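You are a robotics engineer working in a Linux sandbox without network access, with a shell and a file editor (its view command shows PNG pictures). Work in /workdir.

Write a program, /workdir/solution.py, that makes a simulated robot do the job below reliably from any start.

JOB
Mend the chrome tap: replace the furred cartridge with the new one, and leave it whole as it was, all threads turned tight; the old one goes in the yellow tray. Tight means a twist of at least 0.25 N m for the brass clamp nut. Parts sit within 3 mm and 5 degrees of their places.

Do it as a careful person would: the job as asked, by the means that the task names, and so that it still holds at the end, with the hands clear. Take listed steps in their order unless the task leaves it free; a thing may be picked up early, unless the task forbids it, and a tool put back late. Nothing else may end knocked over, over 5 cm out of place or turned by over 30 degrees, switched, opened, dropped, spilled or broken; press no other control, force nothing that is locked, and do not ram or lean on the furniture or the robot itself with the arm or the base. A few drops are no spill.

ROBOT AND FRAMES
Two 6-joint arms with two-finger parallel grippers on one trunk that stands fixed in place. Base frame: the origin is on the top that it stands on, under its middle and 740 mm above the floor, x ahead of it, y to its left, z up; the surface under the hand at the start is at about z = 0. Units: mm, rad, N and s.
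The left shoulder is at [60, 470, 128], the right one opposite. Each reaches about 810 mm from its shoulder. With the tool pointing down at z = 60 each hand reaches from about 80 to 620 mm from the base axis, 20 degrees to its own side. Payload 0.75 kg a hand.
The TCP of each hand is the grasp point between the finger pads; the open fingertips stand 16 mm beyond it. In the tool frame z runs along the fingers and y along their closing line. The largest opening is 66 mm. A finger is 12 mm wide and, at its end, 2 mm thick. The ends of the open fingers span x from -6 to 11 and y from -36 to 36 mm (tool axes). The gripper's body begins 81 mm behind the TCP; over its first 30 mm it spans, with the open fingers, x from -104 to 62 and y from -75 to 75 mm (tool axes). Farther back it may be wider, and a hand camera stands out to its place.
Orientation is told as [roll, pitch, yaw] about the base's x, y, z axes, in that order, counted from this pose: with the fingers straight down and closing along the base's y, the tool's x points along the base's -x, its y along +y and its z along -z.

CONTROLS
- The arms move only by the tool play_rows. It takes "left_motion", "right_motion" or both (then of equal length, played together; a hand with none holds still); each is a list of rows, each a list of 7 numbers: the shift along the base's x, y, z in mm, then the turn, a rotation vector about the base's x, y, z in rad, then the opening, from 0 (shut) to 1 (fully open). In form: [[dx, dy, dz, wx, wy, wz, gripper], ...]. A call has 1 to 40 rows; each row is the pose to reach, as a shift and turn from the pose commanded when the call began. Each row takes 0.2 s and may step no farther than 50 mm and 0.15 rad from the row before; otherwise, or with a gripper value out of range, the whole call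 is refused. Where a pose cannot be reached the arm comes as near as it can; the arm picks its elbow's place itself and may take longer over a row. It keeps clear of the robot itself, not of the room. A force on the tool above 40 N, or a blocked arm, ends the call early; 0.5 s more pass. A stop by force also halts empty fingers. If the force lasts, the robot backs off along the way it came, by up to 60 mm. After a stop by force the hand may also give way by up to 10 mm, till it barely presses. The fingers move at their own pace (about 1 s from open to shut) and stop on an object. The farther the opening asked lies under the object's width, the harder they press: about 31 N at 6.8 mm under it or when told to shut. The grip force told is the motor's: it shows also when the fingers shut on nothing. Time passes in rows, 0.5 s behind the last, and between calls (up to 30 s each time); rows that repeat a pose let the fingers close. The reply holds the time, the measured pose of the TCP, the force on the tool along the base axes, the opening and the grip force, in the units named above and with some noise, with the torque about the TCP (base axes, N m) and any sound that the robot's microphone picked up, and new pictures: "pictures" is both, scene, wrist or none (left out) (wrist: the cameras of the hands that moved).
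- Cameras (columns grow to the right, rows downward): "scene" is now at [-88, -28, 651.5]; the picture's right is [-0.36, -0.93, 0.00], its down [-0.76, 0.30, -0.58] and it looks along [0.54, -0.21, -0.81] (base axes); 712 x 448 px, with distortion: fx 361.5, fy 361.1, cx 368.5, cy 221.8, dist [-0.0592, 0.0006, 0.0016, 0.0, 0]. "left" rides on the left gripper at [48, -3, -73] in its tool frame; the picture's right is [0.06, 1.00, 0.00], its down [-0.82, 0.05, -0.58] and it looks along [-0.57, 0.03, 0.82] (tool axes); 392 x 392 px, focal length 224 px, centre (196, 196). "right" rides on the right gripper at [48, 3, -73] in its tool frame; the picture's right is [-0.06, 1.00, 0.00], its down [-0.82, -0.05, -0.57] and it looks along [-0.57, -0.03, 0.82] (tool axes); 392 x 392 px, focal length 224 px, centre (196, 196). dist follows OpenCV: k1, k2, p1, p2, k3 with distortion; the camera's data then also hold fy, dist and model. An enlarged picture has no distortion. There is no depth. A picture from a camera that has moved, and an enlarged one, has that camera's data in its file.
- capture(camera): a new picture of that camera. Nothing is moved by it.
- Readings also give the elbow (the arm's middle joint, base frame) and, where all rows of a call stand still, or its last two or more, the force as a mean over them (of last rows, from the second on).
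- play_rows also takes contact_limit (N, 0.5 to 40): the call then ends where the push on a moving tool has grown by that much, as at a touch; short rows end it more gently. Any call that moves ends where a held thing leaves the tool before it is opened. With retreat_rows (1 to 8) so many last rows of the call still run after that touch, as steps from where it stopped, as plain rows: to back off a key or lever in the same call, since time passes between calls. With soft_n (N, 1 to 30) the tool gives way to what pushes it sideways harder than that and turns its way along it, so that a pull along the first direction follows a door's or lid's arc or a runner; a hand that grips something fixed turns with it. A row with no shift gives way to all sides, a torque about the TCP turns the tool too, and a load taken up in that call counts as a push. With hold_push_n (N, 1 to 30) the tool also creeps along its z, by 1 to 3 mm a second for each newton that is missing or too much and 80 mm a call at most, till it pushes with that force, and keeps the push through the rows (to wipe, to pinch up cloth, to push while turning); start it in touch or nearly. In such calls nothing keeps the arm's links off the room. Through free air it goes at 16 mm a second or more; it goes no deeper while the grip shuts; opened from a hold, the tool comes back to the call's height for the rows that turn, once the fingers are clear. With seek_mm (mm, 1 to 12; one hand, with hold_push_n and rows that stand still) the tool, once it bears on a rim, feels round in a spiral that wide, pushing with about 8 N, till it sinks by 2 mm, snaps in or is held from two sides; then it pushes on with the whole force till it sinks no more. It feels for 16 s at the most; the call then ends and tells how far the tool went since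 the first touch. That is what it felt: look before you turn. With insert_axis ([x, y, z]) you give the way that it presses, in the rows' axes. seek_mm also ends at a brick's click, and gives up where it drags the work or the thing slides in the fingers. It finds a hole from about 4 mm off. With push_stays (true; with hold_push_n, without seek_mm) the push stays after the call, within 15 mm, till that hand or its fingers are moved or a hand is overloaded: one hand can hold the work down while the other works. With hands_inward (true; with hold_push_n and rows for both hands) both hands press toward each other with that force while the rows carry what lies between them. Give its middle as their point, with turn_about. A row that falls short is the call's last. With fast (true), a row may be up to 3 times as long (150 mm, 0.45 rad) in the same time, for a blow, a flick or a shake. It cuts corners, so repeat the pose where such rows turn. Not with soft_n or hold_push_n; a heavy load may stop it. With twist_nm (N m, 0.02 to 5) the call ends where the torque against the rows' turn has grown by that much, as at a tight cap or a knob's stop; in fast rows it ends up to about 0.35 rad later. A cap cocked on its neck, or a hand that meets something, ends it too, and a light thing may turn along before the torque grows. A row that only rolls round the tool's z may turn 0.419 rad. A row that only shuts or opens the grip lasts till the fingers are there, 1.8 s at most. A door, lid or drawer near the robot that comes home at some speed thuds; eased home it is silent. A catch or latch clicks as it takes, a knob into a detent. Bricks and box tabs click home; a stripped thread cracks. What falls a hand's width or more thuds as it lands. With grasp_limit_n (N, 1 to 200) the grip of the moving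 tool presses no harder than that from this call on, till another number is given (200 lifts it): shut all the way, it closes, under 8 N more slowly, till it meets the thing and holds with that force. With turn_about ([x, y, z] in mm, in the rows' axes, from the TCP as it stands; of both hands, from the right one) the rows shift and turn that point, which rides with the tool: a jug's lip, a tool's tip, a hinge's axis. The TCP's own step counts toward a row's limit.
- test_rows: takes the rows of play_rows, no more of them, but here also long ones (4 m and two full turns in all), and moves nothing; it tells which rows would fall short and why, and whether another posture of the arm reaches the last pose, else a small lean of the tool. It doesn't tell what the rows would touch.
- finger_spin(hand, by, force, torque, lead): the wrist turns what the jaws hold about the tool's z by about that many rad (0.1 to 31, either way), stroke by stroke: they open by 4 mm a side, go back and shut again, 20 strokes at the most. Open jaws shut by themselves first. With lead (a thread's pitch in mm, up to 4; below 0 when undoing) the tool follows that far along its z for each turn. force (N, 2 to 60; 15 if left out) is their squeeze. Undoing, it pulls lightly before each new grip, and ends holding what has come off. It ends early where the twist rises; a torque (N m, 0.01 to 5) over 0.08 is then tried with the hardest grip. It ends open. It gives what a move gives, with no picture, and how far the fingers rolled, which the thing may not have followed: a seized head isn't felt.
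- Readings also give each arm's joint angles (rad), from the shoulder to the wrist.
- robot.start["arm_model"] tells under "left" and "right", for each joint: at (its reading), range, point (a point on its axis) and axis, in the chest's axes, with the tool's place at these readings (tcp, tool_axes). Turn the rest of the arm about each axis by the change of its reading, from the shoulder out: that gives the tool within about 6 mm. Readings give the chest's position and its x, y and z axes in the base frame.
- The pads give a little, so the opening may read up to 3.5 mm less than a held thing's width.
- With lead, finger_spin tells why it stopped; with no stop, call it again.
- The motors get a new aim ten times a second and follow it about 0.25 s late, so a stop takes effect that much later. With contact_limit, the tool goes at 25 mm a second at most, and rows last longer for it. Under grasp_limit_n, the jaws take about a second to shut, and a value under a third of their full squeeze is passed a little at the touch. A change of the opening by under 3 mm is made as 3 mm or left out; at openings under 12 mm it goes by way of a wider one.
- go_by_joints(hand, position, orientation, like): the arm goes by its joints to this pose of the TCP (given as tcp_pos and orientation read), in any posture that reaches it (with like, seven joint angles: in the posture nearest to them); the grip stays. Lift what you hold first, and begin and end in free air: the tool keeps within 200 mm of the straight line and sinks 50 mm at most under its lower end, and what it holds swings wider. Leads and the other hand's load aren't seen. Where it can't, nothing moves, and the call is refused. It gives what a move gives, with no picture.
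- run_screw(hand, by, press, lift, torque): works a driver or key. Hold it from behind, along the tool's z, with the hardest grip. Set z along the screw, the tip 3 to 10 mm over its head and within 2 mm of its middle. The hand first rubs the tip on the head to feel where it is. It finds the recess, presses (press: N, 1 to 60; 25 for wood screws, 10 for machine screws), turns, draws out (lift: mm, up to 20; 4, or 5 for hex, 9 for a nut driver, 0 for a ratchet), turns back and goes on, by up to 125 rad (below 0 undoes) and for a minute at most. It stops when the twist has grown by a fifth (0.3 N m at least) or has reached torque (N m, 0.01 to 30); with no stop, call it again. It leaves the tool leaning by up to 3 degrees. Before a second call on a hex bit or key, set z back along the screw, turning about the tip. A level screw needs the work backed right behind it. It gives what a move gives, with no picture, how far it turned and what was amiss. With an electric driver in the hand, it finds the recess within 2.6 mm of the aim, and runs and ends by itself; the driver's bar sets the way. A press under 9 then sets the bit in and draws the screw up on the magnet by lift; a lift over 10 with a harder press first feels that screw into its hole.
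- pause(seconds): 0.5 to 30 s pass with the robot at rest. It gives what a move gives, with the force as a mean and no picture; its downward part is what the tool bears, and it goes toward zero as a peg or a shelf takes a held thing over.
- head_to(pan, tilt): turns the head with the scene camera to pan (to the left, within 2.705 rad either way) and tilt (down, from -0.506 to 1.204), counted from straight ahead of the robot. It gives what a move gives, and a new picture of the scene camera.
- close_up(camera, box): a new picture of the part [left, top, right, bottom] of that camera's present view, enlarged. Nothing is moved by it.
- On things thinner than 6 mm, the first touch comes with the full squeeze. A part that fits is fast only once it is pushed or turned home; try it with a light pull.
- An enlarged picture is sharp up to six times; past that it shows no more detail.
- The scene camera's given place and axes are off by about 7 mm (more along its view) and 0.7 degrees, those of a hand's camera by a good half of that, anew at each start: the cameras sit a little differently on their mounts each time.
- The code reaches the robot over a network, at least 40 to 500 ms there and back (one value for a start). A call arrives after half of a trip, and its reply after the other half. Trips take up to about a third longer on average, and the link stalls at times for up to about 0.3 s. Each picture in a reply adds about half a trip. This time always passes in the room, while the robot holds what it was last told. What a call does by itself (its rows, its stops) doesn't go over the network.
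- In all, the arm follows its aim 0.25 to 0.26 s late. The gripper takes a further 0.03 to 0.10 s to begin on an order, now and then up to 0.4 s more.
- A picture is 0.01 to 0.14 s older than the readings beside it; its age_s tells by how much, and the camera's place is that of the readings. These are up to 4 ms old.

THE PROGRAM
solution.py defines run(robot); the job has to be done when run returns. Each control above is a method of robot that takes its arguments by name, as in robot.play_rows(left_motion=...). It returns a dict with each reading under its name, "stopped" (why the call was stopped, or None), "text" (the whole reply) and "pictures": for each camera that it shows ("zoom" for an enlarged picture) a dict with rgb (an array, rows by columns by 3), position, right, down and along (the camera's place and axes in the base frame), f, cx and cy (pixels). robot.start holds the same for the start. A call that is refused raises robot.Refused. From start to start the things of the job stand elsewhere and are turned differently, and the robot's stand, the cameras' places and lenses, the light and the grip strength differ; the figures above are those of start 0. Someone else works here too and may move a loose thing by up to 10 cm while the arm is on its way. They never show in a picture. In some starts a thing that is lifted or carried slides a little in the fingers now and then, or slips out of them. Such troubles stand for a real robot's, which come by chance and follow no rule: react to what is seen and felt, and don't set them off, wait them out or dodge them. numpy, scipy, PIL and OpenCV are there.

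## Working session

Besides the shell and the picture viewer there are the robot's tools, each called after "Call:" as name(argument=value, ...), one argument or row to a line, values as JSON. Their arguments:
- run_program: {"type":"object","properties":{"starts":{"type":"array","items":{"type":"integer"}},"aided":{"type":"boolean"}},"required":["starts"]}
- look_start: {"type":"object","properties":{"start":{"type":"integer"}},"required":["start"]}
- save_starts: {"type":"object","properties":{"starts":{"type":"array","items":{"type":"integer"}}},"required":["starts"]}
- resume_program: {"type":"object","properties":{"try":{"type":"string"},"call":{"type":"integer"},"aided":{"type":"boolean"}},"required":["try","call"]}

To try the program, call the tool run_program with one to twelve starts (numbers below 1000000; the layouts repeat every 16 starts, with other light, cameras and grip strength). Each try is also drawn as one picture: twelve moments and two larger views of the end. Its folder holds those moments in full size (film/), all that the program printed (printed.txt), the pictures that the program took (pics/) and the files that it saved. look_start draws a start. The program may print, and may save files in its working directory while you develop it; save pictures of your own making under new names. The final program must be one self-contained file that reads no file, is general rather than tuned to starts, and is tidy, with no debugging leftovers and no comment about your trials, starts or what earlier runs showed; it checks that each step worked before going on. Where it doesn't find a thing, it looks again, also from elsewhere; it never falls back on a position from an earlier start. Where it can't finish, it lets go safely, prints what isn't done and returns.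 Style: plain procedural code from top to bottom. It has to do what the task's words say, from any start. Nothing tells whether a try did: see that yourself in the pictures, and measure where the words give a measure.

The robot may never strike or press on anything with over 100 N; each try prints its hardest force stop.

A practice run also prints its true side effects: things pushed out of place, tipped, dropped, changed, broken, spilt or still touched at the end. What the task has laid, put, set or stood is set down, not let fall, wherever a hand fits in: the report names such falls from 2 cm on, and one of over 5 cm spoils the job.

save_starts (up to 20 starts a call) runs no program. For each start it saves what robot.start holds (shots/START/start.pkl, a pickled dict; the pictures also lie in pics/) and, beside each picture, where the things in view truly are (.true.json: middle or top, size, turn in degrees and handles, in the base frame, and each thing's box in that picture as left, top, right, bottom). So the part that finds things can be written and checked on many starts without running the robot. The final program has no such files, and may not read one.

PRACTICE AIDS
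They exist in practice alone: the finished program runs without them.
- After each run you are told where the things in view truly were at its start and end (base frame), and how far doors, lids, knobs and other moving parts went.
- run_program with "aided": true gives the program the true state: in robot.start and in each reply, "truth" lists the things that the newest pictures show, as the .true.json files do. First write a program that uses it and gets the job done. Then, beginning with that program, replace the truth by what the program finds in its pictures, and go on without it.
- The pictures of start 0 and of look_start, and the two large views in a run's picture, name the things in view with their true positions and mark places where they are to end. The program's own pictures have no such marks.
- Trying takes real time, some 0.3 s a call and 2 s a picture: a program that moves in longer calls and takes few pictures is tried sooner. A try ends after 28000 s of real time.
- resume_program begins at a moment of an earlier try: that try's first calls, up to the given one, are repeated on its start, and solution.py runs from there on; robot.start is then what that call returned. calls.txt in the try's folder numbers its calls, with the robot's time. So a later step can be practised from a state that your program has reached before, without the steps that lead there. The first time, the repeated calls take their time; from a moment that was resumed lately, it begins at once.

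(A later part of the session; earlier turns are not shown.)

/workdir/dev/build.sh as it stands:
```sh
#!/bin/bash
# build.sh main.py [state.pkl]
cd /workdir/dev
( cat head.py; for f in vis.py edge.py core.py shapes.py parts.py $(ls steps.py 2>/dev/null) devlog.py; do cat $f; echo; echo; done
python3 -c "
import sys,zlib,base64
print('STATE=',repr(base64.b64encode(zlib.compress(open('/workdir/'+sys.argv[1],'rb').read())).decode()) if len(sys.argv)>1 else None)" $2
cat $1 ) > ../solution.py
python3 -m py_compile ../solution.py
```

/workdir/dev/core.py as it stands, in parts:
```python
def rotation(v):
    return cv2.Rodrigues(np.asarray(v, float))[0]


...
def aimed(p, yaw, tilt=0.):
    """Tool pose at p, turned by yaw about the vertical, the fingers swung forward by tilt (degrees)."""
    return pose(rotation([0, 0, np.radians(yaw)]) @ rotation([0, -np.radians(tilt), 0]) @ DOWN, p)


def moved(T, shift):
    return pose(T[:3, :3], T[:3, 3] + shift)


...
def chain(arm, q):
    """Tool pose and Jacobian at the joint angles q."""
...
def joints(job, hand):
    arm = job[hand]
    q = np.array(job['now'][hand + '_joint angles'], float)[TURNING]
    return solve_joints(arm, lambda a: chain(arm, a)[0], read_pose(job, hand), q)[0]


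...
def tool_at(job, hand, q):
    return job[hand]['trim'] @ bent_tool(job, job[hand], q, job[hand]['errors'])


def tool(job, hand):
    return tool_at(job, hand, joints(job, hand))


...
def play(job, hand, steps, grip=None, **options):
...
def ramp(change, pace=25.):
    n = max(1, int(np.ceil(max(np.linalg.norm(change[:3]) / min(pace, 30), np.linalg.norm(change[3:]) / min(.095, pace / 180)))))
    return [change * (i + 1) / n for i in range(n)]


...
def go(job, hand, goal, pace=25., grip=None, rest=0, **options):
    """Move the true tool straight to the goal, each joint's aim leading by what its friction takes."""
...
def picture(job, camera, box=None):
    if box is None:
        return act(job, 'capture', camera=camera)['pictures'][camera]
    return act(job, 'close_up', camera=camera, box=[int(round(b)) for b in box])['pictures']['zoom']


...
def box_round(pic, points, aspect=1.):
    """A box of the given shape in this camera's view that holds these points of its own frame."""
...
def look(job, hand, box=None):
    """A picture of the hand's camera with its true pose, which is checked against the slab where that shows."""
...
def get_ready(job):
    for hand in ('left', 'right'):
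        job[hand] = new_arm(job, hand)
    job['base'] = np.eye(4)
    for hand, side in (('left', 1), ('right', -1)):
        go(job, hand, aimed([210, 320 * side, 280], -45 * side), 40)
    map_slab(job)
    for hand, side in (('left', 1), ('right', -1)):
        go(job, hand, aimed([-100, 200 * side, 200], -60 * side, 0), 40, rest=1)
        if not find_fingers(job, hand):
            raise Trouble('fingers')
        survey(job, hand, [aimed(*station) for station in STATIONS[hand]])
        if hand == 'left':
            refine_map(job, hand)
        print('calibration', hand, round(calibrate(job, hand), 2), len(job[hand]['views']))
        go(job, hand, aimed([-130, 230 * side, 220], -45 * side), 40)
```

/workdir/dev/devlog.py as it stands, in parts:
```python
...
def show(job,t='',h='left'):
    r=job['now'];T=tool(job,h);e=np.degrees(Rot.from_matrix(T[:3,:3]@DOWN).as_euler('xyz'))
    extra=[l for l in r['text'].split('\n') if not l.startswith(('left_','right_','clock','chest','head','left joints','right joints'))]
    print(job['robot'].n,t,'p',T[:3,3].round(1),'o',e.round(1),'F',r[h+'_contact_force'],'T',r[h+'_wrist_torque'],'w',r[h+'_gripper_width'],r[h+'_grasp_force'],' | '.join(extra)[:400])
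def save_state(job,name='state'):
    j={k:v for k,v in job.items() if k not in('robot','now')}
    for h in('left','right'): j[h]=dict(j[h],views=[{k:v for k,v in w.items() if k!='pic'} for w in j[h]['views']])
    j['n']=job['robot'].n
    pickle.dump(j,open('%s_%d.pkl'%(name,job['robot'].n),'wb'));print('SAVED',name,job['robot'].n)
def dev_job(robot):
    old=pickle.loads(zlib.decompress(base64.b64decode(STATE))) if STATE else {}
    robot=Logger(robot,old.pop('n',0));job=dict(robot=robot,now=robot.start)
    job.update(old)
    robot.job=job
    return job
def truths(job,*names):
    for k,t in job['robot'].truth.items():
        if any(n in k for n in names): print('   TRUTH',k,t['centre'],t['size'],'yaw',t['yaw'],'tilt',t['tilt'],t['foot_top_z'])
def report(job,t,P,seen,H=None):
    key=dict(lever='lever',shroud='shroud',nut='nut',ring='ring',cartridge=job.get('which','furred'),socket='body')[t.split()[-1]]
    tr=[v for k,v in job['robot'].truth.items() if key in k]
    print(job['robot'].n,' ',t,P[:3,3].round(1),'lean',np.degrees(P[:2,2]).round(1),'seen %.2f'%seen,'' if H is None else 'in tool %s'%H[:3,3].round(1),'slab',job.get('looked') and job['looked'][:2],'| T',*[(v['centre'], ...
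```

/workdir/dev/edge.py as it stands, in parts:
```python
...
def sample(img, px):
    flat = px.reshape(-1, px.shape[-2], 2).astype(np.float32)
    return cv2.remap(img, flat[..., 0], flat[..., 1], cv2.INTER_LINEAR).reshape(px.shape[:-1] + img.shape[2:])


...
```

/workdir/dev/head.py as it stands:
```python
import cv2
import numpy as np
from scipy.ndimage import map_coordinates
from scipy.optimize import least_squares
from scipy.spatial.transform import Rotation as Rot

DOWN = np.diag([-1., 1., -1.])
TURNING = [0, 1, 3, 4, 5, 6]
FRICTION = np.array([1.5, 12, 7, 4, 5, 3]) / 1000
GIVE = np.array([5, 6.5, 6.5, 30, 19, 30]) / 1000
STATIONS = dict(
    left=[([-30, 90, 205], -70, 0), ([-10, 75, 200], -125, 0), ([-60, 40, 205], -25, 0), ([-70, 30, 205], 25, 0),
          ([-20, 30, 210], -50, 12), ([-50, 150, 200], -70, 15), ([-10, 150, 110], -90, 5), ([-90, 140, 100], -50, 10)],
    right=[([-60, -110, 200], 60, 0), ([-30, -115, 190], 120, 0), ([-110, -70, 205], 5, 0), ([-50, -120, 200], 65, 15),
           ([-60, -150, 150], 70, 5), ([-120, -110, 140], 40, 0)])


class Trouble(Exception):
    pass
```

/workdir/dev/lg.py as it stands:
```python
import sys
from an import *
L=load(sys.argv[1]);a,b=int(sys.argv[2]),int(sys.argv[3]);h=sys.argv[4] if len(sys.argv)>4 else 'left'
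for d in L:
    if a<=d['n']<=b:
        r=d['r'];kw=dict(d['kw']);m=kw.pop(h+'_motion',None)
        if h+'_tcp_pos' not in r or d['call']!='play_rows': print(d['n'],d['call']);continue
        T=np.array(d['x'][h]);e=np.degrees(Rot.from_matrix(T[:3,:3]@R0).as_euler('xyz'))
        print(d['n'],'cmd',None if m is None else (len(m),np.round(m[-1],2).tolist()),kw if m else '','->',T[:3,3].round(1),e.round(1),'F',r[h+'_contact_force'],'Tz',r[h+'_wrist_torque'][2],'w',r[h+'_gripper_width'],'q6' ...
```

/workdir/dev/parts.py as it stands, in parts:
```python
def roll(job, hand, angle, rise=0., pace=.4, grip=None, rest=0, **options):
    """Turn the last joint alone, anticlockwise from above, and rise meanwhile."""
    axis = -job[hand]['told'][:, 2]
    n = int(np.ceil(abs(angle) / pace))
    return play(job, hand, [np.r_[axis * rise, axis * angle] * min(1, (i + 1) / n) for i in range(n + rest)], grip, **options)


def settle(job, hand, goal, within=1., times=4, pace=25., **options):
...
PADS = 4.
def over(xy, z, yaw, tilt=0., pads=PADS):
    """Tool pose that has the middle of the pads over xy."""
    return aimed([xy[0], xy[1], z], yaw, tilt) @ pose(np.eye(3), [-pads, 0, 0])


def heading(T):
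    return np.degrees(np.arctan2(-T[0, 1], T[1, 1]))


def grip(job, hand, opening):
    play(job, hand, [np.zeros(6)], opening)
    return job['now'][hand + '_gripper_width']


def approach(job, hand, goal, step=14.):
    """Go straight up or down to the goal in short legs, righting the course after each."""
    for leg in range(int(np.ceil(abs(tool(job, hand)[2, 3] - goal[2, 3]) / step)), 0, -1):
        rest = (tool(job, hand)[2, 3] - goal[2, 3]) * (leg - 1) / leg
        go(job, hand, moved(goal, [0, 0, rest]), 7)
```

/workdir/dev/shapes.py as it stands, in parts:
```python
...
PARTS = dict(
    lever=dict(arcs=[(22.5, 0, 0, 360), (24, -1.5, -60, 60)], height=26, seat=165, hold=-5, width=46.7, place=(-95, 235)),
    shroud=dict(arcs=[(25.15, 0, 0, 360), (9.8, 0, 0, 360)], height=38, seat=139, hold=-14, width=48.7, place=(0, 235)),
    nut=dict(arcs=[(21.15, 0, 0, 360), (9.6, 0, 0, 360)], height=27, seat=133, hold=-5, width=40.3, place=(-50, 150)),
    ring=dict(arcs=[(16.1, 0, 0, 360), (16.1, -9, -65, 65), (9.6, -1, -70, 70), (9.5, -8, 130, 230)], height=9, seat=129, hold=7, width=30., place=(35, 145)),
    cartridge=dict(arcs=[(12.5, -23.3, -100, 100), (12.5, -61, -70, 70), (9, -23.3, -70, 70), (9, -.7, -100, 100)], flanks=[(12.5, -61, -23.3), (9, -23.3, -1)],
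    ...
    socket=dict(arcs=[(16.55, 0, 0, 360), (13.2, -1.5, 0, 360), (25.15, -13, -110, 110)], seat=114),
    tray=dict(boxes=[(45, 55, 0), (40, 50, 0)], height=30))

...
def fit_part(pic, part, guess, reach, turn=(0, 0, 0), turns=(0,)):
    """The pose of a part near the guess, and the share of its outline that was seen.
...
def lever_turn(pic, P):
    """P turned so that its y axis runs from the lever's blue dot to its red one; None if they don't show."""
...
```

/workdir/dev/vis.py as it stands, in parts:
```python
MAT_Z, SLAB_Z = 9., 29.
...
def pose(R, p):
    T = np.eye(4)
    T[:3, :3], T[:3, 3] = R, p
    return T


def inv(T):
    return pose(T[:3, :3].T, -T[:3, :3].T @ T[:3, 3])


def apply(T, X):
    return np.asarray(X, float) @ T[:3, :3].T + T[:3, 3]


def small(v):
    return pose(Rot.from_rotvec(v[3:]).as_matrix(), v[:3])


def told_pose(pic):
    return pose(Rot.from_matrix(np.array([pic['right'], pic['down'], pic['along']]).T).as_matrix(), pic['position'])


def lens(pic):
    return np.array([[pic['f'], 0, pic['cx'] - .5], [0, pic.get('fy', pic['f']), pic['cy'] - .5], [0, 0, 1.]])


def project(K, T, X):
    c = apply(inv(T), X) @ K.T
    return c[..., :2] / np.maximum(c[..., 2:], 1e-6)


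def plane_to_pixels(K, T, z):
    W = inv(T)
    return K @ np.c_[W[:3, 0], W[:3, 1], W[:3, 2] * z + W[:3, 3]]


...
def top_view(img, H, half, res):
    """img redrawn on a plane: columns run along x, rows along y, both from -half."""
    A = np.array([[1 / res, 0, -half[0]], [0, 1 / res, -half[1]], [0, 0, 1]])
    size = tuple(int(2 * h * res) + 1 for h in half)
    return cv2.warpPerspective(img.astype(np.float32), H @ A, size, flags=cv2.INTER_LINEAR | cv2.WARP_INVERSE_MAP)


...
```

View /workdir/pics/a.png

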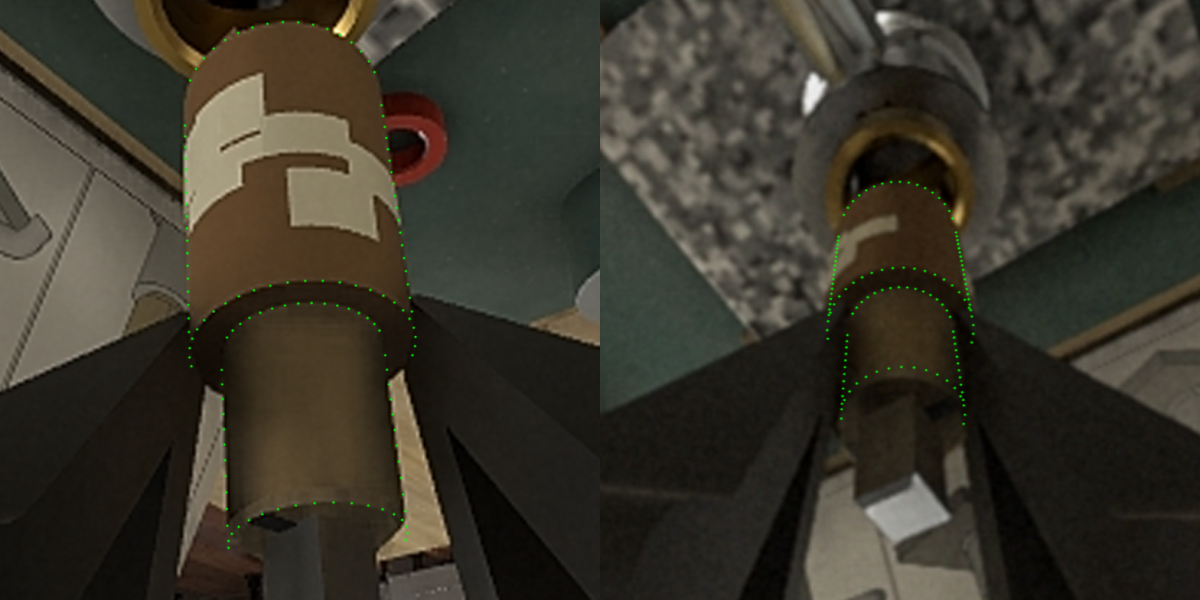

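```bash
cd /workdir/dev; python3 - <<'E'
s=open('shapes.py').read()
s=s.replace("    tray=dict(","    stem=dict(arcs=[(12.5, -23.3, -90, 90), (9, -23.3, -70, 70), (9, -.7, -110, 110)], boxes=[(4.2, 4.2, 13.8)], seat=143.5),\n    tray=dict(")
open('shapes.py','w').write(s)
E
cat > steps.py <<'E'
YAW = -35.
VIEW = [49, 0, 343, 294]
STEM_TOP = 158.
AWAY = dict(left=np.array([-30., 40., 30.]), right=np.array([-25., -40., 20.]))
REST = dict(left=aimed([-130, 230, 220], -45), right=aimed([-130, -330, 230], 30))


def upright(xy, z, turn=0.):
    return pose(rotation([0, 0, np.radians(turn)]), [xy[0], xy[1], z])


def holding(name, P, yaw, tilt=0.):
    """The tool pose that grips the part standing at P."""
    return over(P[:2, 3], P[2, 3] + PARTS[name]['hold'], yaw, tilt, 0 if name == 'nut' else PADS)


def see_held(job, hand, name):
    """Measure how the part lies in the fingers; false if it is not there."""
    arm = job[hand]
    pic = look(job, hand, VIEW)
    T = tool(job, hand)
    P, seen = fit_part(pic, PARTS[name], T @ arm['held'], (10, 2, 10), (.02, .1, 0))
    report(job, 'held ' + name, P, seen, inv(T) @ P)
    arm['pic'] = pic
    if seen < .55 or abs(job['now'][hand + '_gripper_width'] - PARTS[name]['width']) > 9:
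        raise Trouble('lost')
    arm['held'] = arm['keyed'] = inv(T) @ P
    if name == 'lever':
        arm['keyed'] = inv(T) @ lever_turn(pic, P)
    return True


def part_at(job, hand):
    return tool(job, hand) @ job[hand]['keyed']


def carry(job, hand, P, pace=25., **options):
    return go(job, hand, P @ inv(job[hand]['keyed']), pace, **options)


def take_hold(job, hand, name, P):
    width = grip(job, hand, 0)
    T = tool(job, hand)
    job[hand]['held'] = job[hand]['keyed'] = inv(T) @ upright(P[:2, 3], P[2, 3], heading(T))
    show(job, 'gripped', hand)
    return abs(width - PARTS[name]['width']) < 3


def see_on_tap(job, name, reach=(4, 4, 0)):
    pic = look(job, 'left', VIEW)
    P, seen = fit_part(pic, PARTS[name], upright(job['axis'], PARTS[name]['seat']), reach)
    report(job, 'on tap ' + name, P, seen)
    return P if seen > .5 else None


def wind_to(job, angle, **options):
    return roll(job, 'left', angle - joints(job, 'left')[5], **options)


def unscrew(job):
    for stroke in range(4):
        grip(job, 'left', .85)
        wind_to(job, -2.6)
        P = upright(job['axis'], PARTS['nut']['seat'] + 1.25 * stroke)
        settle(job, 'left', holding('nut', P, heading(tool(job, 'left'))), 1.5, 3)
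        take_hold(job, 'left', 'nut', P)
        roll(job, 'left', 5.2, 1.25)


def come_over_tap(job):
    above = over(job['axis'], 190, YAW)
    go(job, 'left', moved(above, AWAY['left']), 30, 1.)
    go(job, 'left', above, 20, rest=1)


def leave_tap(job, hand='left'):
    go(job, hand, moved(tool(job, hand), AWAY[hand]), 12)


def take_off(job, name):
    part = PARTS[name]
    come_over_tap(job)
    P = see_on_tap(job, name)
    if name in ('shroud', 'nut'):
        job['axis'] = P[:2, 3]
    approach(job, 'left', holding(name, P, YAW))
    if name == 'nut':
        unscrew(job)
    else:
        settle(job, 'left', holding(name, P, YAW), 1.5, 3)
        take_hold(job, 'left', name, P)
    if name == 'lever':
        play(job, 'left', ramp(np.array([0, 0, 26., 0, 0, 0]), 13))
    else:
        here = tool(job, 'left')
        approach(job, 'left', moved(here, [0, 0, max(188 - here[2, 3], STEM_TOP + part['height'] + 10 - part_at(job, 'left')[2, 3])]))
    show(job, 'lifted')
    see_held(job, 'left', name)
    leave_tap(job)


def set_down(job, name):
    part = PARTS[name]
    turn = 0 if name == 'lever' else YAW
    if name == 'nut':
        roll(job, 'left', np.radians((YAW - heading(tool(job, 'left'))) % 360 - 360))
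    P = upright(part['place'], MAT_Z + part['height'], turn)
    carry(job, 'left', upright([-30, 110], 165 + part['height'], turn), 30)
    carry(job, 'left', moved(P, [0, 0, 70]), 30)
    carry(job, 'left', moved(P, [0, 0, 18]), 15, rest=1)
    see_held(job, 'left', name)
    for below in (1, 3, 5):
        carry(job, 'left', moved(P, [0, 0, -below]), 6)
        show(job, 'down %.1f' % (part_at(job, 'left')[2, 3] - P[2, 3]))
        if part_at(job, 'left')[2, 3] < P[2, 3] + 1.5:
            break
    job['places'][name] = part_at(job, 'left')[:2, 3]
    grip(job, 'left', 1)
    go(job, 'left', moved(tool(job, 'left'), [0, 0, 70]), 20)
    go(job, 'left', over([-30, 110], 200, YAW), 30)


def push_down(job, hand, force, rows=10, **options):
    q = joints(job, hand)
    down = chain(job[hand], q)[0][:3, :3] @ tool_at(job, hand, q)[:3, :3].T @ [0, 0, -1]
    return play(job, hand, [np.zeros(6)] * rows, hold_push_n=force, insert_axis=down.tolist(), **options)


def see_on_mat(job, hand, name, xy, reach):
    pic = look(job, hand, VIEW)
    P, seen = fit_part(pic, PARTS[name], upright(xy, MAT_Z + PARTS[name]['height']), (reach, reach, 0))
    report(job, 'on mat ' + name, P, seen)
    return P if seen > .6 else None


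def fetch(job, name):
    xy = job['places'][name]
    go(job, 'left', over([-30, 110], 200, YAW), 30, 1.)
    go(job, 'left', over(xy, 120, YAW), 30, rest=1)
    P = see_on_mat(job, 'left', name, xy, 30)
    go(job, 'left', moved(holding(name, P, YAW), [0, 0, 40]), 15, rest=1)
    P = see_on_mat(job, 'left', name, P[:2, 3], 10)
    approach(job, 'left', holding(name, P, YAW))
    take_hold(job, 'left', name, P)
    go(job, 'left', moved(tool(job, 'left'), [0, 0, 50]), 15, rest=1)
    see_held(job, 'left', name)


def line_up(job, hand, target, z):
    for attempt in range(4):
        carry(job, hand, moved(target, [0, 0, z - target[2, 3]]), 7)
        miss = part_at(job, hand)[:3, 3] - target[:3, 3]
        show(job, 'line up %s' % miss.round(1), hand)
        if np.linalg.norm(miss[:2]) < .9:
            return


def put_on(job, name, meets):
    part = PARTS[name]
    turn = 0 if name == 'lever' else YAW
    clear = upright(job['axis'], STEM_TOP + part['height'] + 13, turn)
    carry(job, 'left', upright([-30, 110], 165 + part['height'], turn), 30)
    carry(job, 'left', moved(clear, AWAY['left']), 30)
    carry(job, 'left', clear, 12, rest=1)
    see_held(job, 'left', name)
    target = upright(job['axis'], part['seat'], turn)
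    if clear[2, 3] > meets + 25:
        carry(job, 'left', upright(job['axis'], (clear[2, 3] + meets + 4) / 2, turn), 7)
    line_up(job, 'left', target, meets + 4)
    see_held(job, 'left', name)
    save_state(job)
    push_down(job, 'left', 8, 20)
    show(job, 'pushed')
    see_held(job, 'left', name)
    save_state(job)


def let_go(job, hand='left'):
    grip(job, hand, 1)
    here = tool(job, hand)
    approach(job, hand, moved(here, [0, 0, 188 - here[2, 3]]), 25)


def scene_view(job, low, high):
    """An enlarged picture from the scene camera of the box between two corners."""
    corners = [(x, y, z) for x, y, z in np.stack(np.meshgrid(*zip(low, high)), -1).reshape(-1, 3)]
    pic = picture(job, 'scene', box_round(job['overview'], apply(inv(job['base'] @ told_pose(job['overview'])), corners), 1.59))
    pic['T'] = job['base'] @ told_pose(pic)
    return pic


def patch(pic, z, colour):
    """The largest patch on the mat whose colour passes the test, as points on the level plane at z."""
    middle, half = np.array([-40., 0.]), np.array([175., 330.])
    top = np.log(cv2.GaussianBlur(top_view(pic['rgb'], plane_to_pixels(lens(pic), moved(pic['T'], np.r_[-middle, 0]), z), half, 1), (0, 0), 1) + 8)
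    contours = cv2.findContours(colour(*top.transpose(2, 0, 1)).astype(np.uint8), cv2.RETR_EXTERNAL, cv2.CHAIN_APPROX_NONE)[0]
    best = max(contours, key=cv2.contourArea, default=None)
    return (None, 0) if best is None else ((best[:, 0] - half + middle).astype(np.float32), cv2.contourArea(best))


def survey_right_side(job):
    pic = scene_view(job, (-215, -320, 9), (130, -80, 60))
    edge, area = patch(pic, 32, lambda r, g, b: (b - r > .7) & (b - g > .15))
    job['places']['cartridge'] = edge.mean(0).astype(float)
    print('blue', edge.mean(0), area)
    edge, area = patch(pic, 39, lambda r, g, b: (g - b > .9) & (r - b > 1))
    middle, size, angle = cv2.minAreaRect(edge)
    P, seen = fit_part(pic, PARTS['tray'], upright(middle, 39, angle), (20, 20, 0), (0, 0, .05), np.r_[-10:11:4, 80:101:4])
    print('tray', area, P[:3, 3], heading(P), seen)
    job['tray'] = P


def bearing(job, hand, xy):
    """The direction from the hand's shoulder to a place, in degrees."""
    x, y = np.array(xy) - apply(job['base'], job[hand]['points'][0])[:2]
    return np.degrees(np.arctan2(y, x))


def take_old(job):
    yaw = bearing(job, 'right', job['axis'])
    P = upright(job['axis'], 143.5)
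    above = over(job['axis'], 190, yaw, 35)
    go(job, 'right', moved(above, 2 * AWAY['right']), 30, 1.)
    go(job, 'right', above, 20, rest=1)
    pic = look(job, 'right', VIEW)
    P, seen = fit_part(pic, PARTS['stem'], P, (4, 4, 4), (0, 0, .03))
    report(job, 'seated cartridge', P, seen)
    approach(job, 'right', holding('cartridge', P, yaw, 35))
    settle(job, 'right', holding('cartridge', P, yaw, 35), 1.5, 3)
    take_hold(job, 'right', 'cartridge', P)
    approach(job, 'right', moved(tool(job, 'right'), [0, 0, 52]))
    see_held(job, 'right', 'cartridge')
    P, seen = fit_part(job['right']['pic'], PARTS['socket'], upright(job['axis'], 114), (5, 5, 5))
    report(job, 'socket', P, seen)
    leave_tap(job, 'right')


def lay_in_tray(job):
    yaw = 110.
    lying = lambda T: upright(T[:2, 3], 50.5, yaw) @ small([16, 0, 0, 0, np.radians(65), 0])
    carry(job, 'right', upright([-100, -150], 190, 70), 30)
    carry(job, 'right', moved(lying(job['tray']), [0, 0, 75]), 30, rest=1)
    see_held(job, 'right', 'cartridge')
    P, seen = fit_part(look(job, 'right'), PARTS['tray'], job['tray'], (20, 20, 0), (0, 0, .05))
    print('tray', P[:3, 3], heading(P), seen)
    carry(job, 'right', moved(lying(P), [0, 0, 25]), 12)
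    for below in (1, 3, 5):
        carry(job, 'right', moved(lying(P), [0, 0, -below]), 6)
        show(job, 'down %.1f' % (part_at(job, 'right')[2, 3] - 50.5), 'right')
        if part_at(job, 'right')[2, 3] < 52.5:
            break
    look(job, 'right')
    truths(job, 'furred')
    grip(job, 'right', .55)
    go(job, 'right', moved(tool(job, 'right'), [0, 0, 90]), 15, rest=1)
    look(job, 'right')
    truths(job, 'furred')


def fetch_new(job):
    job['which'] = 'new'
    xy = job['places']['cartridge']
    yaw = bearing(job, 'right', xy)
    go(job, 'right', over(xy, 170, yaw, 28), 30, 1.)
    go(job, 'right', over(xy, 125, yaw, 28), 20, rest=1)
    P = see_on_mat(job, 'right', 'cartridge', xy, 25)
    approach(job, 'right', holding('cartridge', P, yaw, 28))
    P = see_on_mat(job, 'right', 'cartridge', P[:2, 3], 5)
    settle(job, 'right', holding('cartridge', P, yaw, 28), 1.2, 3)
    look(job, 'right', VIEW)
    take_hold(job, 'right', 'cartridge', P)
    go(job, 'right', moved(tool(job, 'right'), [0, 0, 50]), 12, rest=1)
    see_held(job, 'right', 'cartridge')


def put_in(job):
    yaw = bearing(job, 'right', job['axis'])
    clear = upright(job['axis'], 114 + 65.5 + 14, yaw)
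    carry(job, 'right', moved(clear, 2 * AWAY['right']), 30)
    carry(job, 'right', clear, 15, rest=1)
    see_held(job, 'right', 'cartridge')
    S, seen = fit_part(job['right']['pic'], PARTS['socket'], upright(job['axis'], 114), (5, 5, 5))
    report(job, 'socket', S, seen)
    line_up(job, 'right', upright(S[:2, 3], 143.5, yaw), S[2, 3] + 65.5 + 3)
    see_held(job, 'right', 'cartridge')
    save_state(job)
    push_down(job, 'right', 6, 20)
    show(job, 'pushed', 'right')
    see_held(job, 'right', 'cartridge')
    save_state(job)
    let_go(job, 'right')
    leave_tap(job, 'right')
    go(job, 'right', REST['right'], 30)


def see_stem(job):
    """The pose of the cartridge in the tap, its y axis along the dark bar on its neck."""
    wide = look(job, 'left', VIEW)
    guess = upright(job['axis'], 145.5)
    c = project(lens(wide), wide['T'], guess[:3, 3]) * 294 / 392 + VIEW[:2]
    pic = look(job, 'left', np.r_[c - 65, c + 65])
    P, seen = fit_part(pic, PARTS['stem'], guess, (2, 2, 5), (0, 0, .05), range(0, 90, 6))
    eye = apply(inv(P), pic['T'][:3, 3])
    spots = np.array([(0, 6.3 * np.sign(eye[1]), 0), (6.3 * np.sign(eye[0]), 0, 0)])
    light = sample(cv2.blur(pic['rgb'].astype(np.float32), (5, 5)), project(lens(pic), pic['T'], apply(P, spots))).sum(1)
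    if light[1] < light[0]:
        P = P @ small([0, 0, 0, 0, 0, np.pi / 2])
    report(job, 'stem %.1f %s cartridge' % (heading(P), light), P, seen)
    return P
E
cat > e11.py <<'E'
def run(robot):
    job=dev_job(robot);job['axis']=np.zeros(2);job['places']={}
    go(job,'right',REST['right'],30)
    survey_right_side(job)
    for name in ('lever','shroud','nut','ring'):
        take_off(job,name)
        set_down(job,name)
    come_over_tap(job);see_stem(job);leave_tap(job)
    go(job,'left',REST['left'],30)
    save_state(job)
    take_old(job);save_state(job)
    lay_in_tray(job);save_state(job)
    fetch_new(job);save_state(job)
    put_in(job)
    come_over_tap(job);save_state(job);see_stem(job)
E
sed -i "s/    for h in('left','right'): j\[h\]=dict(j\[h\],views=/    for h in('left','right'): j[h]=dict(j[h],pic=None,views=/" devlog.py
sed -i "s/def roll(job, hand, angle, rise=0., pace=.4, grip=None, rest=0/def roll(job, hand, angle, rise=0., pace=.4, grip=None, rest=0/" parts.py
sed -i "s/-45 \* side), 40)/-45 * side), 30)/" core.py
./build.sh e11.py runs/015_start2/state_44.pkl
```

```text
(no output)
```

Call:
resume_program(
  try="015_start2",
  call=44,
  aided=true,
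)

```text
start 2: the program ran to its end; ended at 299 s after 183 calls; force stops 1, the hardest at 52 N; side effects: none; picture: runs/022_start2/film.png
truly, at the start (base frame, mm): new cartridge middle [485.0, -90.0, 49.0], turned -7.0 degrees; chrome shroud middle [390.0, 40.0, 120.0], turned -90.0 degrees; chrome tap lever middle [357.0, 40.0, 152.0], turned -90.0 degrees; yellow tray top [250.0, -175.0, 13.0], turned -90.0 degrees; yellow tray middle [250.0, -175.0, 24.0], turned -90.0 degrees; mixer tap body middle [344.0, 40.0, 62.0], turned -90.0 degrees; green work shorts middle [111.0, 795.0, 33.0], its own corners (two of the hem, then the upper outer ends) [[59.0, 803.0, 1.0], [64.0, 686.0, 1.0], [172.0, 672.0, 3.0], [199.0, 821.0, 3.0]], the middle of its top edge [127.0, 716.0, 1.0], 18% lying open; plumbing job board middle [350.0, 40.0, 14.0], turned -90.0 degrees; tap leaflet middle [620.0, 40.0, 133.0], turned -90.0 degrees
truly, at the end (base frame, mm): new cartridge middle [390.0, 41.0, 122.0], turned 7.0 degrees; red thrust ring middle [422.0, 187.0, 14.0], turned -50.0 degrees; brass clamp nut middle [338.0, 192.0, 23.0], turned -114.0 degrees; chrome shroud middle [388.0, 275.0, 28.0], turned -90.0 degrees; chrome tap lever middle [260.0, 276.0, 22.0], turned -90.0 degrees; furred cartridge middle [252.0, -182.0, 26.0], turned 20.0 degrees; yellow tray top [250.0, -175.0, 13.0], turned -90.0 degrees; mixer tap body middle [343.0, 41.0, 62.0], turned -90.0 degrees; plumbing job board middle [350.0, 40.0, 14.0], turned -90.0 degrees; tap leaflet middle [620.0, 40.0, 133.0], turned -90.0 degrees; yellow tray middle [250.0, -175.0, 24.0], turned -90.0 degrees
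 slab (17, 1.36) | T ([389.0, 42.0, 170.0], -89.0, 1)
184   socket [ -1.2   0.5 114.9] lean [-0. -0.] seen 0.61  slab (17, 1.36) | T ([343.0, 41.0, 62.0], -90.0, 0)
SAVED state 185
188   held cartridge [-149.9 -200.8  126.4] lean [-17.9  48.7] seen 0.91 in tool [ 2.8 -0.1 -1.1] slab None | T ([248.0, -182.0, 115.0], -11.0, 65)
tray [-139.929 -215.77    39.   ] 0.6380276442626814 0.53125
191 down -1.1 p [-147.6 -199.5   47. ] o [ -0.5  31.5 109.7] F [-0.1, 2.8, 6.1] T [-0.31, 0.11, -0.14] w 16.5 33.4 stops so far: 1, the hardest at 52 N
   TRUTH furred cartridge [252.0, -182.0, 39.0] [25.0, 25.0, 80.0] yaw -12.0 tilt 66 [6.0, 71.0]
   TRUTH furred cartridge [252.0, -182.0, 26.0] [25.0, 25.0, 80.0] yaw 20.0 tilt 90 [8.0, 43.0]
SAVED state 195
198   on mat cartridge [  95.2 -130.7   74.5] lean [-0.  0.] seen 0.95  slab (18, 0.61) | T ([485.0, -90.0, 49.0], -7.0, 0)
203   on mat cartridge [  95.4 -130.6   74.5] lean [ 0. -0.] seen 0.90  slab None | T ([485.0, -90.0, 49.0], -7.0, 0)
208 gripped p [  99.2 -127.1   73.1] o [ -0.1 -28.2  42.4] F [-2.8, -1.9, 0.4] T [-0.04, 0.04, -0.01] w 16.2 32.5 stops so far: 1, the hardest at 52 N
210   held cartridge [  94.6 -130.7  120. ] lean [ 1.  -0.3] seen 0.93 in tool [ 4.1 -0.3 -5. ] slab None | T ([484.0, -90.0, 93.0], -7.0, 1)
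SAVED state 210
213   held cartridge [  0.2  -1.3 192.2] lean [-0.3 -0.1] seen 0.92 in tool [ 4.4 -0.2 -5.8] slab (38, 0.45) | T ([391.0, 40.0, 164.0], 7.0, 0)
213   socket [ -1.    0.5 115.4] lean [ 0. -0.] seen 0.60  slab (38, 0.45) | T ([343.0, 41.0, 62.0], -90.0, 0)
214 line up [ 2.5  1.1 43.3] p [  4.9   7.3 183.8] o [ -0.8 -28.   56.9] F [0.3, 1.5, 4.0] T [-0.24, 0.07, -0.05] w 16.2 33.1 stops so far: 1, the hardest at 52 N
215 line up [-0.2  0.2 34.8] p [  2.3   6.3 175.1] o [ -0.4 -27.2  56.7] F [6.4, 9.8, 3.9] T [-0.28, 0.03, -0.01] w 16.2 33.4 stops so far: 1, the hardest at 52 N
216   held cartridge [ -1.2   0.6 178.3] lean [0.4 0.3] seen 0.93 in tool [ 4.4 -0.2 -5.8] slab (43, 0.36) | T ([390.0, 42.0, 150.0], 7.0, 1)
SAVED state 216
217 pushed p [  2.1   5.6 146.6] o [ -0.4 -28.   56.5] F [6.3, 10.4, 9.4] T [-0.2, 0.24, 0.02] w 16.2 32.8 stops so far: 1, the hardest at 52 N
218   held cartridge [  1.5   0.3 147.4] lean [1.2 1.3] seen 0.84 in tool [ 3.8 -0.2 -4.5] slab (46, 0.26) | T ([390.0, 41.0, 122.0], 7.0, 0)
SAVED state 218
SAVED state 225
227   stem 96.6 [238.59   66.643] cartridge [  0.6   0.5 148. ] lean [ 0. -0.] seen 0.89  slab (57, 0.41) | T ([390.0, 41.0, 122.0], 7.0, 0)
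```

```bash
cd /workdir; cut -c1-175 runs/022_start2/printed.txt | head -42; cd dev; python3 lg.py 022_start2 44 185 | grep -B3 -A2 stopped| cut -c1-230;python3 lg.py 022_start2 44 185 right | grep -B3 -A2 stopped| cut -c1-230; grep -c . ../runs/022_start2/calls.txt
```

```text
blue [  83.87  -128.704] 755.5
tray 8734.0 [-144.505 -211.821   39.   ] 2.478243422639312 0.65625
49   on tap lever [  1.4   0.1 165. ] lean [-0.  0.] seen 0.74  slab (146, 0.15) | T ([357.0, 40.0, 152.0], -90.0, 0)
54 gripped p [  3.6  -2.3 159.2] o [  0.    0.1 -35. ] F [-1.9, 1.8, -0.9] T [0.0, -0.06, 0.02] w 47.0 32.6 
55 lifted p [  3.2  -2.4 195. ] o [ -0.5  -1.  -34.6] F [-9.7, 11.5, -6.2] T [-0.12, -0.24, 0.02] w 47.0 33.1 heard: pop
56   held lever [  0.9  -0.3 200.7] lean [-0.7  2.3] seen 0.74 in tool [ 2.8  0.2 -6. ] slab (108, 0.3) | T ([357.0, 39.0, 187.0], -89.0, 2)
61   held lever [-100.2  239.6   52.4] lean [-0.1 -0.4] seen 0.83 in tool [ 2.7  0.2 -5.9] slab None | T ([256.0, 280.0, 40.0], -91.0, 1)
62 down -1.0 p [-94.8 234.6  28.1] o [  0.8   1.4 -34.8] F [-4.6, 3.3, 18.2] T [0.14, 0.38, -0.16] w 47.0 33.0 
68   on tap shroud [  0.8  -0.1 139. ] lean [-0.  0.] seen 0.82  slab (191, 0.07) | T ([390.0, 40.0, 120.0], -90.0, 0)
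75 gripped p [  3.2  -1.6 124.6] o [  0.1   0.  -34.9] F [0.0, 0.7, 0.0] T [0.01, -0.01, -0.02] w 48.7 33.0 
80 lifted p [  4.   -2.2 192.7] o [  0.1  -0.3 -34.7] F [-5.9, 5.9, -1.5] T [-0.25, -0.12, 0.0] w 48.7 33.2 
81   held shroud [  1.7  -0.5 208.4] lean [-0.3  0.3] seen 0.92 in tool [  2.8   0.1 -15.4] slab (177, 0.12) | T ([391.0, 39.0, 188.0], -90.0, 1)
86   held shroud [ -1.8 236.9  63.3] lean [-0. -0.] seen 0.95 in tool [  2.8   0.1 -15.4] slab None | T ([387.0, 277.0, 43.0], -90.0, 0)
87 down 0.4 p [  1.8 233.1  31.9] o [  0.2   0.1 -35.3] F [-1.1, 1.6, 16.4] T [0.17, 0.39, -0.08] w 48.7 33.2 
93   on tap nut [  0.8  -0.  133. ] lean [-0.  0.] seen 0.86  slab (203, 0.07) | T ([390.0, 40.0, 119.0], -90.0, 0)
104 gripped p [  0.8   0.1 129.2] o [  0.2  -0.3 160.6] F [-12.6, 13.9, -0.3] T [-0.42, -0.18, 0.07] w 40.2 33.2 
110 gripped p [  0.    0.1 128.8] o [ -0.3  -0.2 160.9] F [3.0, -3.5, 1.1] T [-0.03, 0.08, 0.0] w 40.0 32.5 
116 gripped p [  1.    0.7 132. ] o [  0.3   0.  160.6] F [5.2, -5.4, 6.5] T [0.19, 0.29, -0.02] w 40.0 32.7 
123 gripped p [  2.    0.3 132.8] o [ -0.1  -0.  160.7] F [2.0, -1.5, -0.4] T [0.23, 0.11, 0.02] w 40.2 33.5 
129 lifted p [  0.9  -2.6 193.6] o [ 0.2  0.4 97.7] F [-8.7, 10.5, -5.7] T [-0.23, -0.17, 0.0] w 40.0 32.6 
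130   held nut [  0.6  -1.3 198.4] lean [-0.2  0.8] seen 0.92 in tool [-1.5 -0.  -4.8] slab (134, 0.16) | T ([389.0, 39.0, 184.0], 18.0, 1)
136   held nut [-51.3 153.5  51.9] lean [-0.1 -0.1] seen 1.00 in tool [-1.2 -0.  -5.2] slab None | T ([337.0, 194.0, 38.0], -115.0, 0)
137 down 0.3 p [-51.2 153.5  31. ] o [  0.4   0.3 -35.1] F [-1.0, 2.0, 17.3] T [0.21, 0.28, -0.11] w 40.0 32.3 
143   on tap ring [  0.9  -0.2 129. ] lean [0. 0.] seen 0.82  slab (216, 0.07) | T ([389.0, 41.0, 125.0], -49.0, 0)
149 gripped p [  3.3  -1.8 135.2] o [  0.1   0.2 -35. ] F [2.2, -2.1, 0.4] T [-0.13, -0.2, 0.03] w 30.0 33.4 
153 lifted p [  4.4  -3.3 189.2] o [  0.2   0.1 -34.5] F [-4.3, 6.1, -1.7] T [-0.24, -0.16, -0.01] w 30.0 33.2 
154   held ring [  2.4  -1.7 184.7] lean [-0.5  0.2] seen 0.96 in tool [3.  0.1 4.7] slab (191, 0.11) | T ([391.0, 39.0, 179.0], -49.0, 0)
159   held ring [ 35.7 148.6  35.8] lean [0.3 0.2] seen 0.99 in tool [3.1 0.1 4.6] slab None | T ([423.0, 190.0, 30.0], -49.0, 1)
160 down 3.5 p [ 36.9 143.2  26.1] o [  0.2   0.7 -35.5] F [-2.2, 3.4, 20.6] T [-0.02, 0.49, -0.11] w 30.0 32.7 
161 down 3.4 p [ 36.9 143.1  26. ] o [  0.2   0.6 -35.6] F [-11.7, 10.4, 26.5] T [-0.07, 0.36, -0.28] w 30.0 33.1 
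162 down 3.5 p [ 37.1 143.2  26.1] o [  0.2   0.5 -35.6] F [-0.3, 0.6, 0.8] T [-0.07, 0.04, 0.0] w 30.0 33.5 stops so far: 1, the hardest at 52 N | stopped in row 2 (left hand
169   stem 2.9 [ 53.257 140.66 ] cartridge [  0.5   0.1 144.2] lean [ 0. -0.] seen 0.82  slab (62, 0.41) | T ([389.0, 41.0, 118.0], -89.0, 0)
SAVED state 171
174   seated cartridge [ -1.3   0.4 145.1] lean [0. 0.] seen 0.91  slab (14, 1.83) | T ([389.0, 41.0, 118.0], -89.0, 0)
179 gripped p [ -0.3   2.2 146.5] o [ -0.3 -35.2  56.8] F [-0.5, -1.0, -0.1] T [-0.09, 0.12, 0.01] w 16.5 32.9 stops so far: 1, the hardest at 52 N
184   held cartridge [ -1.8   1.  196.9] lean [-0.7 -1.4] seen 0.85 in tool [ 2.8 -0.2 -0.9] slab (17, 1.36) | T ([389.0, 42.0, 170.0], -89.0, 1)
184   socket [ -1.2   0.5 114.9] lean [-0. -0.] seen 0.61  slab (17, 1.36) | T ([343.0, 41.0, 62.0], -90.0, 0)
SAVED state 185
188   held cartridge [-149.9 -200.8  126.4] lean [-17.9  48.7] seen 0.91 in tool [ 2.8 -0.1 -1.1] slab None | T ([248.0, -182.0, 115.0], -11.0, 65)
tray [-139.929 -215.77    39.   ] 0.6380276442626814 0.53125
191 down -1.1 p [-147.6 -199.5   47. ] o [ -0.5  31.5 109.7] F [-0.1, 2.8, 6.1] T [-0.31, 0.11, -0.14] w 16.5 33.4 stops so far: 1, the hardest at 52 N
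   TRUTH furred cartridge [252.0, -182.0, 39.0] [25.0, 25.0, 80.0] yaw -12.0 tilt 66 [6.0, 71.0]
159 close_up
160 cmd (4, [-1.08, -2.97, -21.17, 0.01, -0.0, 0.0, 0.0]) {} -> [ 36.9 143.2  26.1] [  0.2   0.7 -35.5] F [-2.2, 3.4, 20.6] Tz -0.11 w 30.0 q6 0.031 
161 cmd (2, [0.64, -0.15, -6.47, 0.0, 0.0, 0.01, 0.0]) {} -> [ 36.9 143.1  26. ] [  0.2   0.6 -35.6] F [-11.7, 10.4, 26.5] Tz -0.28 w 30.0 q6 0.028 
162 cmd (2, [0.66, -0.03, -8.37, 0.0, 0.0, 0.01, 0.0]) {} -> [ 37.1 143.2  26.1] [  0.2   0.5 -35.6] F [-0.3, 0.6, 0.8] Tz 0.0 w 30.0 q6 0.028 stopped in row 2 (left hand): the force on the tool passed i
163 cmd (1, [0.0, 0.0, 0.0, 0.0, 0.0, 0.0, 1.0]) {} -> [ 40.2 149.   26.4] [  0.6   0.8 -35.1] F [-0.8, 1.3, 1.4] Tz -0.08 w 65.9 q6 0.03 
164 cmd (4, [-0.49, -0.28, 78.94, -0.01, -0.01, -0.01, 1.0]) {} -> [ 37.  141.7  94.2] [  0.2   1.1 -35.5] F [0.1, -0.8, -6.4] Tz -0.01 w 65.9 q6 0.033 
159 close_up
160 cmd None  -> [-134.  -335.2  235.7] [ 0.3 -0.3 29.8] F [1.1, -0.2, 0.6] Tz -0.01 w 65.4 q6 0.188 
161 cmd None  -> [-134.  -335.2  235.7] [ 0.3 -0.3 29.8] F [0.1, 0.7, -0.8] Tz 0.03 w 65.4 q6 0.188 
162 cmd None  -> [-134.  -335.2  235.7] [ 0.3 -0.3 29.8] F [0.2, 0.3, 1.5] Tz -0.01 w 65.4 q6 0.188 stopped in row 2 (left hand): the force on the tool passed i
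163 cmd None  -> [-134.  -335.2  235.7] [ 0.3 -0.3 29.8] F [-0.3, -0.6, 1.1] Tz 0.02 w 65.4 q6 0.188 
164 cmd None  -> [-134.  -335.2  235.7] [ 0.3 -0.3 29.8] F [0.3, -1.1, -0.6] Tz 0.03 w 65.4 q6 0.188 
227
```

```bash
cd /workdir/dev
python3 - <<'E'
s=open('steps.py').read()
a=s.index("    for below in (1, 3, 5):\n        carry(job, 'left'");b=s.index("    job['places'][name] = part_at")
s=s[:a]+"    push_down(job, 'left', 3, 10)\n    show(job, 'down %.1f' % (part_at(job, 'left')[2, 3] - P[2, 3]))\n"+s[b:]
s+='''

def turn_home(job):
    for attempt in range(4):
        P = see_stem(job)
        off = (heading(P) + 90) % 180 - 90
        if P[2, 3] < 146 and abs(off) < 5:
            return
        goal = over(P[:2, 3], P[2, 3] - 3, YAW, pads=0)
        approach(job, 'left', goal)
        settle(job, 'left', goal, 1.2, 3)
        grip(job, 'left', 0)
        show(job, 'gripped')
        way = -np.sign(off)
        roll(job, 'left', np.radians(-off - 8 * way), pace=.2)
        show(job, 'rolled')
        for k in range(4):
            roll(job, 'left', np.radians(4 * way), pace=.015, hold_push_n=4, twist_nm=.15)
            show(job, 'swept')
            picture(job, 'left');truths(job, 'new')
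        let_go(job)
        go(job, 'left', over(job['axis'], 188, YAW), 15, rest=1)
    raise Trouble('cartridge')
'''
open('steps.py','w').write(s)
E
cat > e12.py <<'E'
def run(robot):
    job=dev_job(robot)
    turn_home(job);leave_tap(job);save_state(job)
    fetch(job,'ring');put_on(job,'ring',167);let_go(job);see_on_tap(job,'ring',(2,2,6));leave_tap(job)
    fetch(job,'nut');put_on(job,'nut',162)
E
./build.sh e12.py runs/022_start2/state_225.pkl
```

```text
(no output)
```

Call:
resume_program(
  try="022_start2",
  call=225,
  aided=true,
)

```text
start 2: the program ran to its end; ended at 389 s after 75 calls; force stops 1, the hardest at 52 N; side effects: tp nut is still touched; picture: runs/023_start2/film.png
truly, at the start (base frame, mm): new cartridge middle [485.0, -90.0, 49.0], turned -7.0 degrees; chrome shroud middle [390.0, 40.0, 120.0], turned -90.0 degrees; chrome tap lever middle [357.0, 40.0, 152.0], turned -90.0 degrees; yellow tray top [250.0, -175.0, 13.0], turned -90.0 degrees; yellow tray middle [250.0, -175.0, 24.0], turned -90.0 degrees; mixer tap body middle [344.0, 40.0, 62.0], turned -90.0 degrees; green work shorts middle [111.0, 795.0, 33.0], its own corners (two of the hem, then the upper outer ends) [[59.0, 803.0, 1.0], [64.0, 686.0, 1.0], [172.0, 672.0, 3.0], [199.0, 821.0, 3.0]], the middle of its top edge [127.0, 716.0, 1.0], 18% lying open; plumbing job board middle [350.0, 40.0, 14.0], turned -90.0 degrees; tap leaflet middle [620.0, 40.0, 133.0], turned -90.0 degrees
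truly, at the end (base frame, mm): new cartridge middle [389.0, 41.0, 118.0], turned 93.0 degrees; brass clamp nut middle [389.0, 41.0, 124.0], turned -113.0 degrees; chrome shroud middle [388.0, 275.0, 28.0], turned -90.0 degrees; chrome tap lever middle [260.0, 276.0, 22.0], turned -90.0 degrees; furred cartridge middle [252.0, -182.0, 26.0], turned 20.0 degrees; yellow tray top [250.0, -175.0, 13.0], turned -90.0 degrees; mixer tap body middle [343.0, 41.0, 62.0], turned -90.0 degrees; plumbing job board middle [350.0, 40.0, 14.0], turned -90.0 degrees; tap leaflet middle [620.0, 40.0, 133.0], turned -90.0 degrees; yellow tray middle [250.0, -175.0, 24.0], turned -90.0 degrees
1.1  2.1 36.9] p [  4.4  -1.2 172.6] o [  0.    3.  -34.7] F [-4.2, 5.3, -0.7] T [-0.24, -0.2, 0.05] w 30.0 32.8 stops so far: 1, the hardest at 52 N
269 line up [-0.4 -0.6 32.3] p [  5.1  -3.9 168. ] o [ -0.4   2.9 -34.9] F [0.0, 0.2, -3.7] T [0.05, -0.02, 0.03] w 30.0 32.7 stops so far: 1, the hardest at 52 N
270   held ring [  1.2  -1.1 161.6] lean [ 1.7 -0.9] seen 0.95 in tool [5.1 0.1 7.2] slab (184, 0.1) | T ([390.0, 40.0, 157.0], -49.0, 3)
SAVED state 270
271 pushed p [  5.3  -3.4 137.2] o [ -0.5   0.8 -35.7] F [12.3, -12.1, 11.9] T [0.26, 0.1, -0.04] w 30.0 32.9 stops so far: 1, the hardest at 52 N
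272   held ring [  0.7   0.  129.6] lean [ 1.6 -0.4] seen 0.76 in tool [5.2 0.1 7. ] slab (166, 0.1) | T ([389.0, 41.0, 125.0], -50.0, 1)
SAVED state 272
277   on tap ring [  0.2   0.2 129.5] lean [-0. -0.] seen 0.83  slab (216, 0.06) | T ([389.0, 41.0, 125.0], -50.0, 0)
281   on mat nut [-50.1 152.6  36. ] lean [-0.  0.] seen 1.00  slab (82, 0.12) | T ([338.0, 192.0, 23.0], -114.0, 0)
283   on mat nut [-50.4 152.7  36. ] lean [-0.  0.] seen 0.98  slab (45, 0.41) | T ([338.0, 192.0, 23.0], -114.0, 0)
287 gripped p [-51.2 152.6  28.7] o [ -0.   -0.  -35.3] F [4.9, -4.4, 8.6] T [0.29, 0.22, -0.04] w 40.0 33.4 stops so far: 1, the hardest at 52 N
289   held nut [-52.8 152.   88.1] lean [ 0.5 -0.5] seen 1.00 in tool [-0.3 -0.  -7.6] slab (38, 0.4) | T ([335.0, 191.0, 74.0], -114.0, 0)
293   held nut [  2.   -3.6 196.5] lean [ 0.3 -0.7] seen 0.98 in tool [-0.3 -0.1 -7.6] slab (187, 0.09) | T ([391.0, 37.0, 182.0], -113.0, 1)
295 line up [ 0.6  1.8 33.5] p [  1.3   2.  158.9] o [  0.   -0.2 -34.8] F [15.1, -16.9, 4.5] T [0.14, 0.2, -0.07] w 40.0 33.4 stops so far: 1, the hardest at 52 N
296 line up [ 0.8  1.1 32. ] p [  1.5   1.3 157.4] o [  0.   -0.3 -34.8] F [14.9, -16.8, 4.9] T [0.24, 0.13, -0.03] w 40.0 32.9 stops so far: 1, the hardest at 52 N
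297 line up [ 0.  -0.1 34.5] p [  0.7   0.1 159.9] o [ -0.   -0.4 -35. ] F [-5.3, 6.4, -6.5] T [-0.18, -0.26, 0.0] w 40.0 33.2 stops so far: 1, the hardest at 52 N
298   held nut [  0.6  -0.1 167.1] lean [0.2 0.2] seen 1.00 in tool [-0.3 -0.  -7.6] slab (176, 0.1) | T ([390.0, 41.0, 153.0], -113.0, 0)
SAVED state 298
299 pushed p [ -0.6   0.6 130.6] o [ -0.4  -1.8 -35.6] F [10.0, -12.3, 12.2] T [0.56, 0.12, -0.06] w 40.0 32.8 stops so far: 1, the hardest at 52 N
300   held nut [  0.4   0.1 138.3] lean [0.7 0.2] seen 0.86 in tool [-1.  -0.1 -7.9] slab (162, 0.09) | T ([389.0, 41.0, 124.0], -113.0, 0)
SAVED state 300
```

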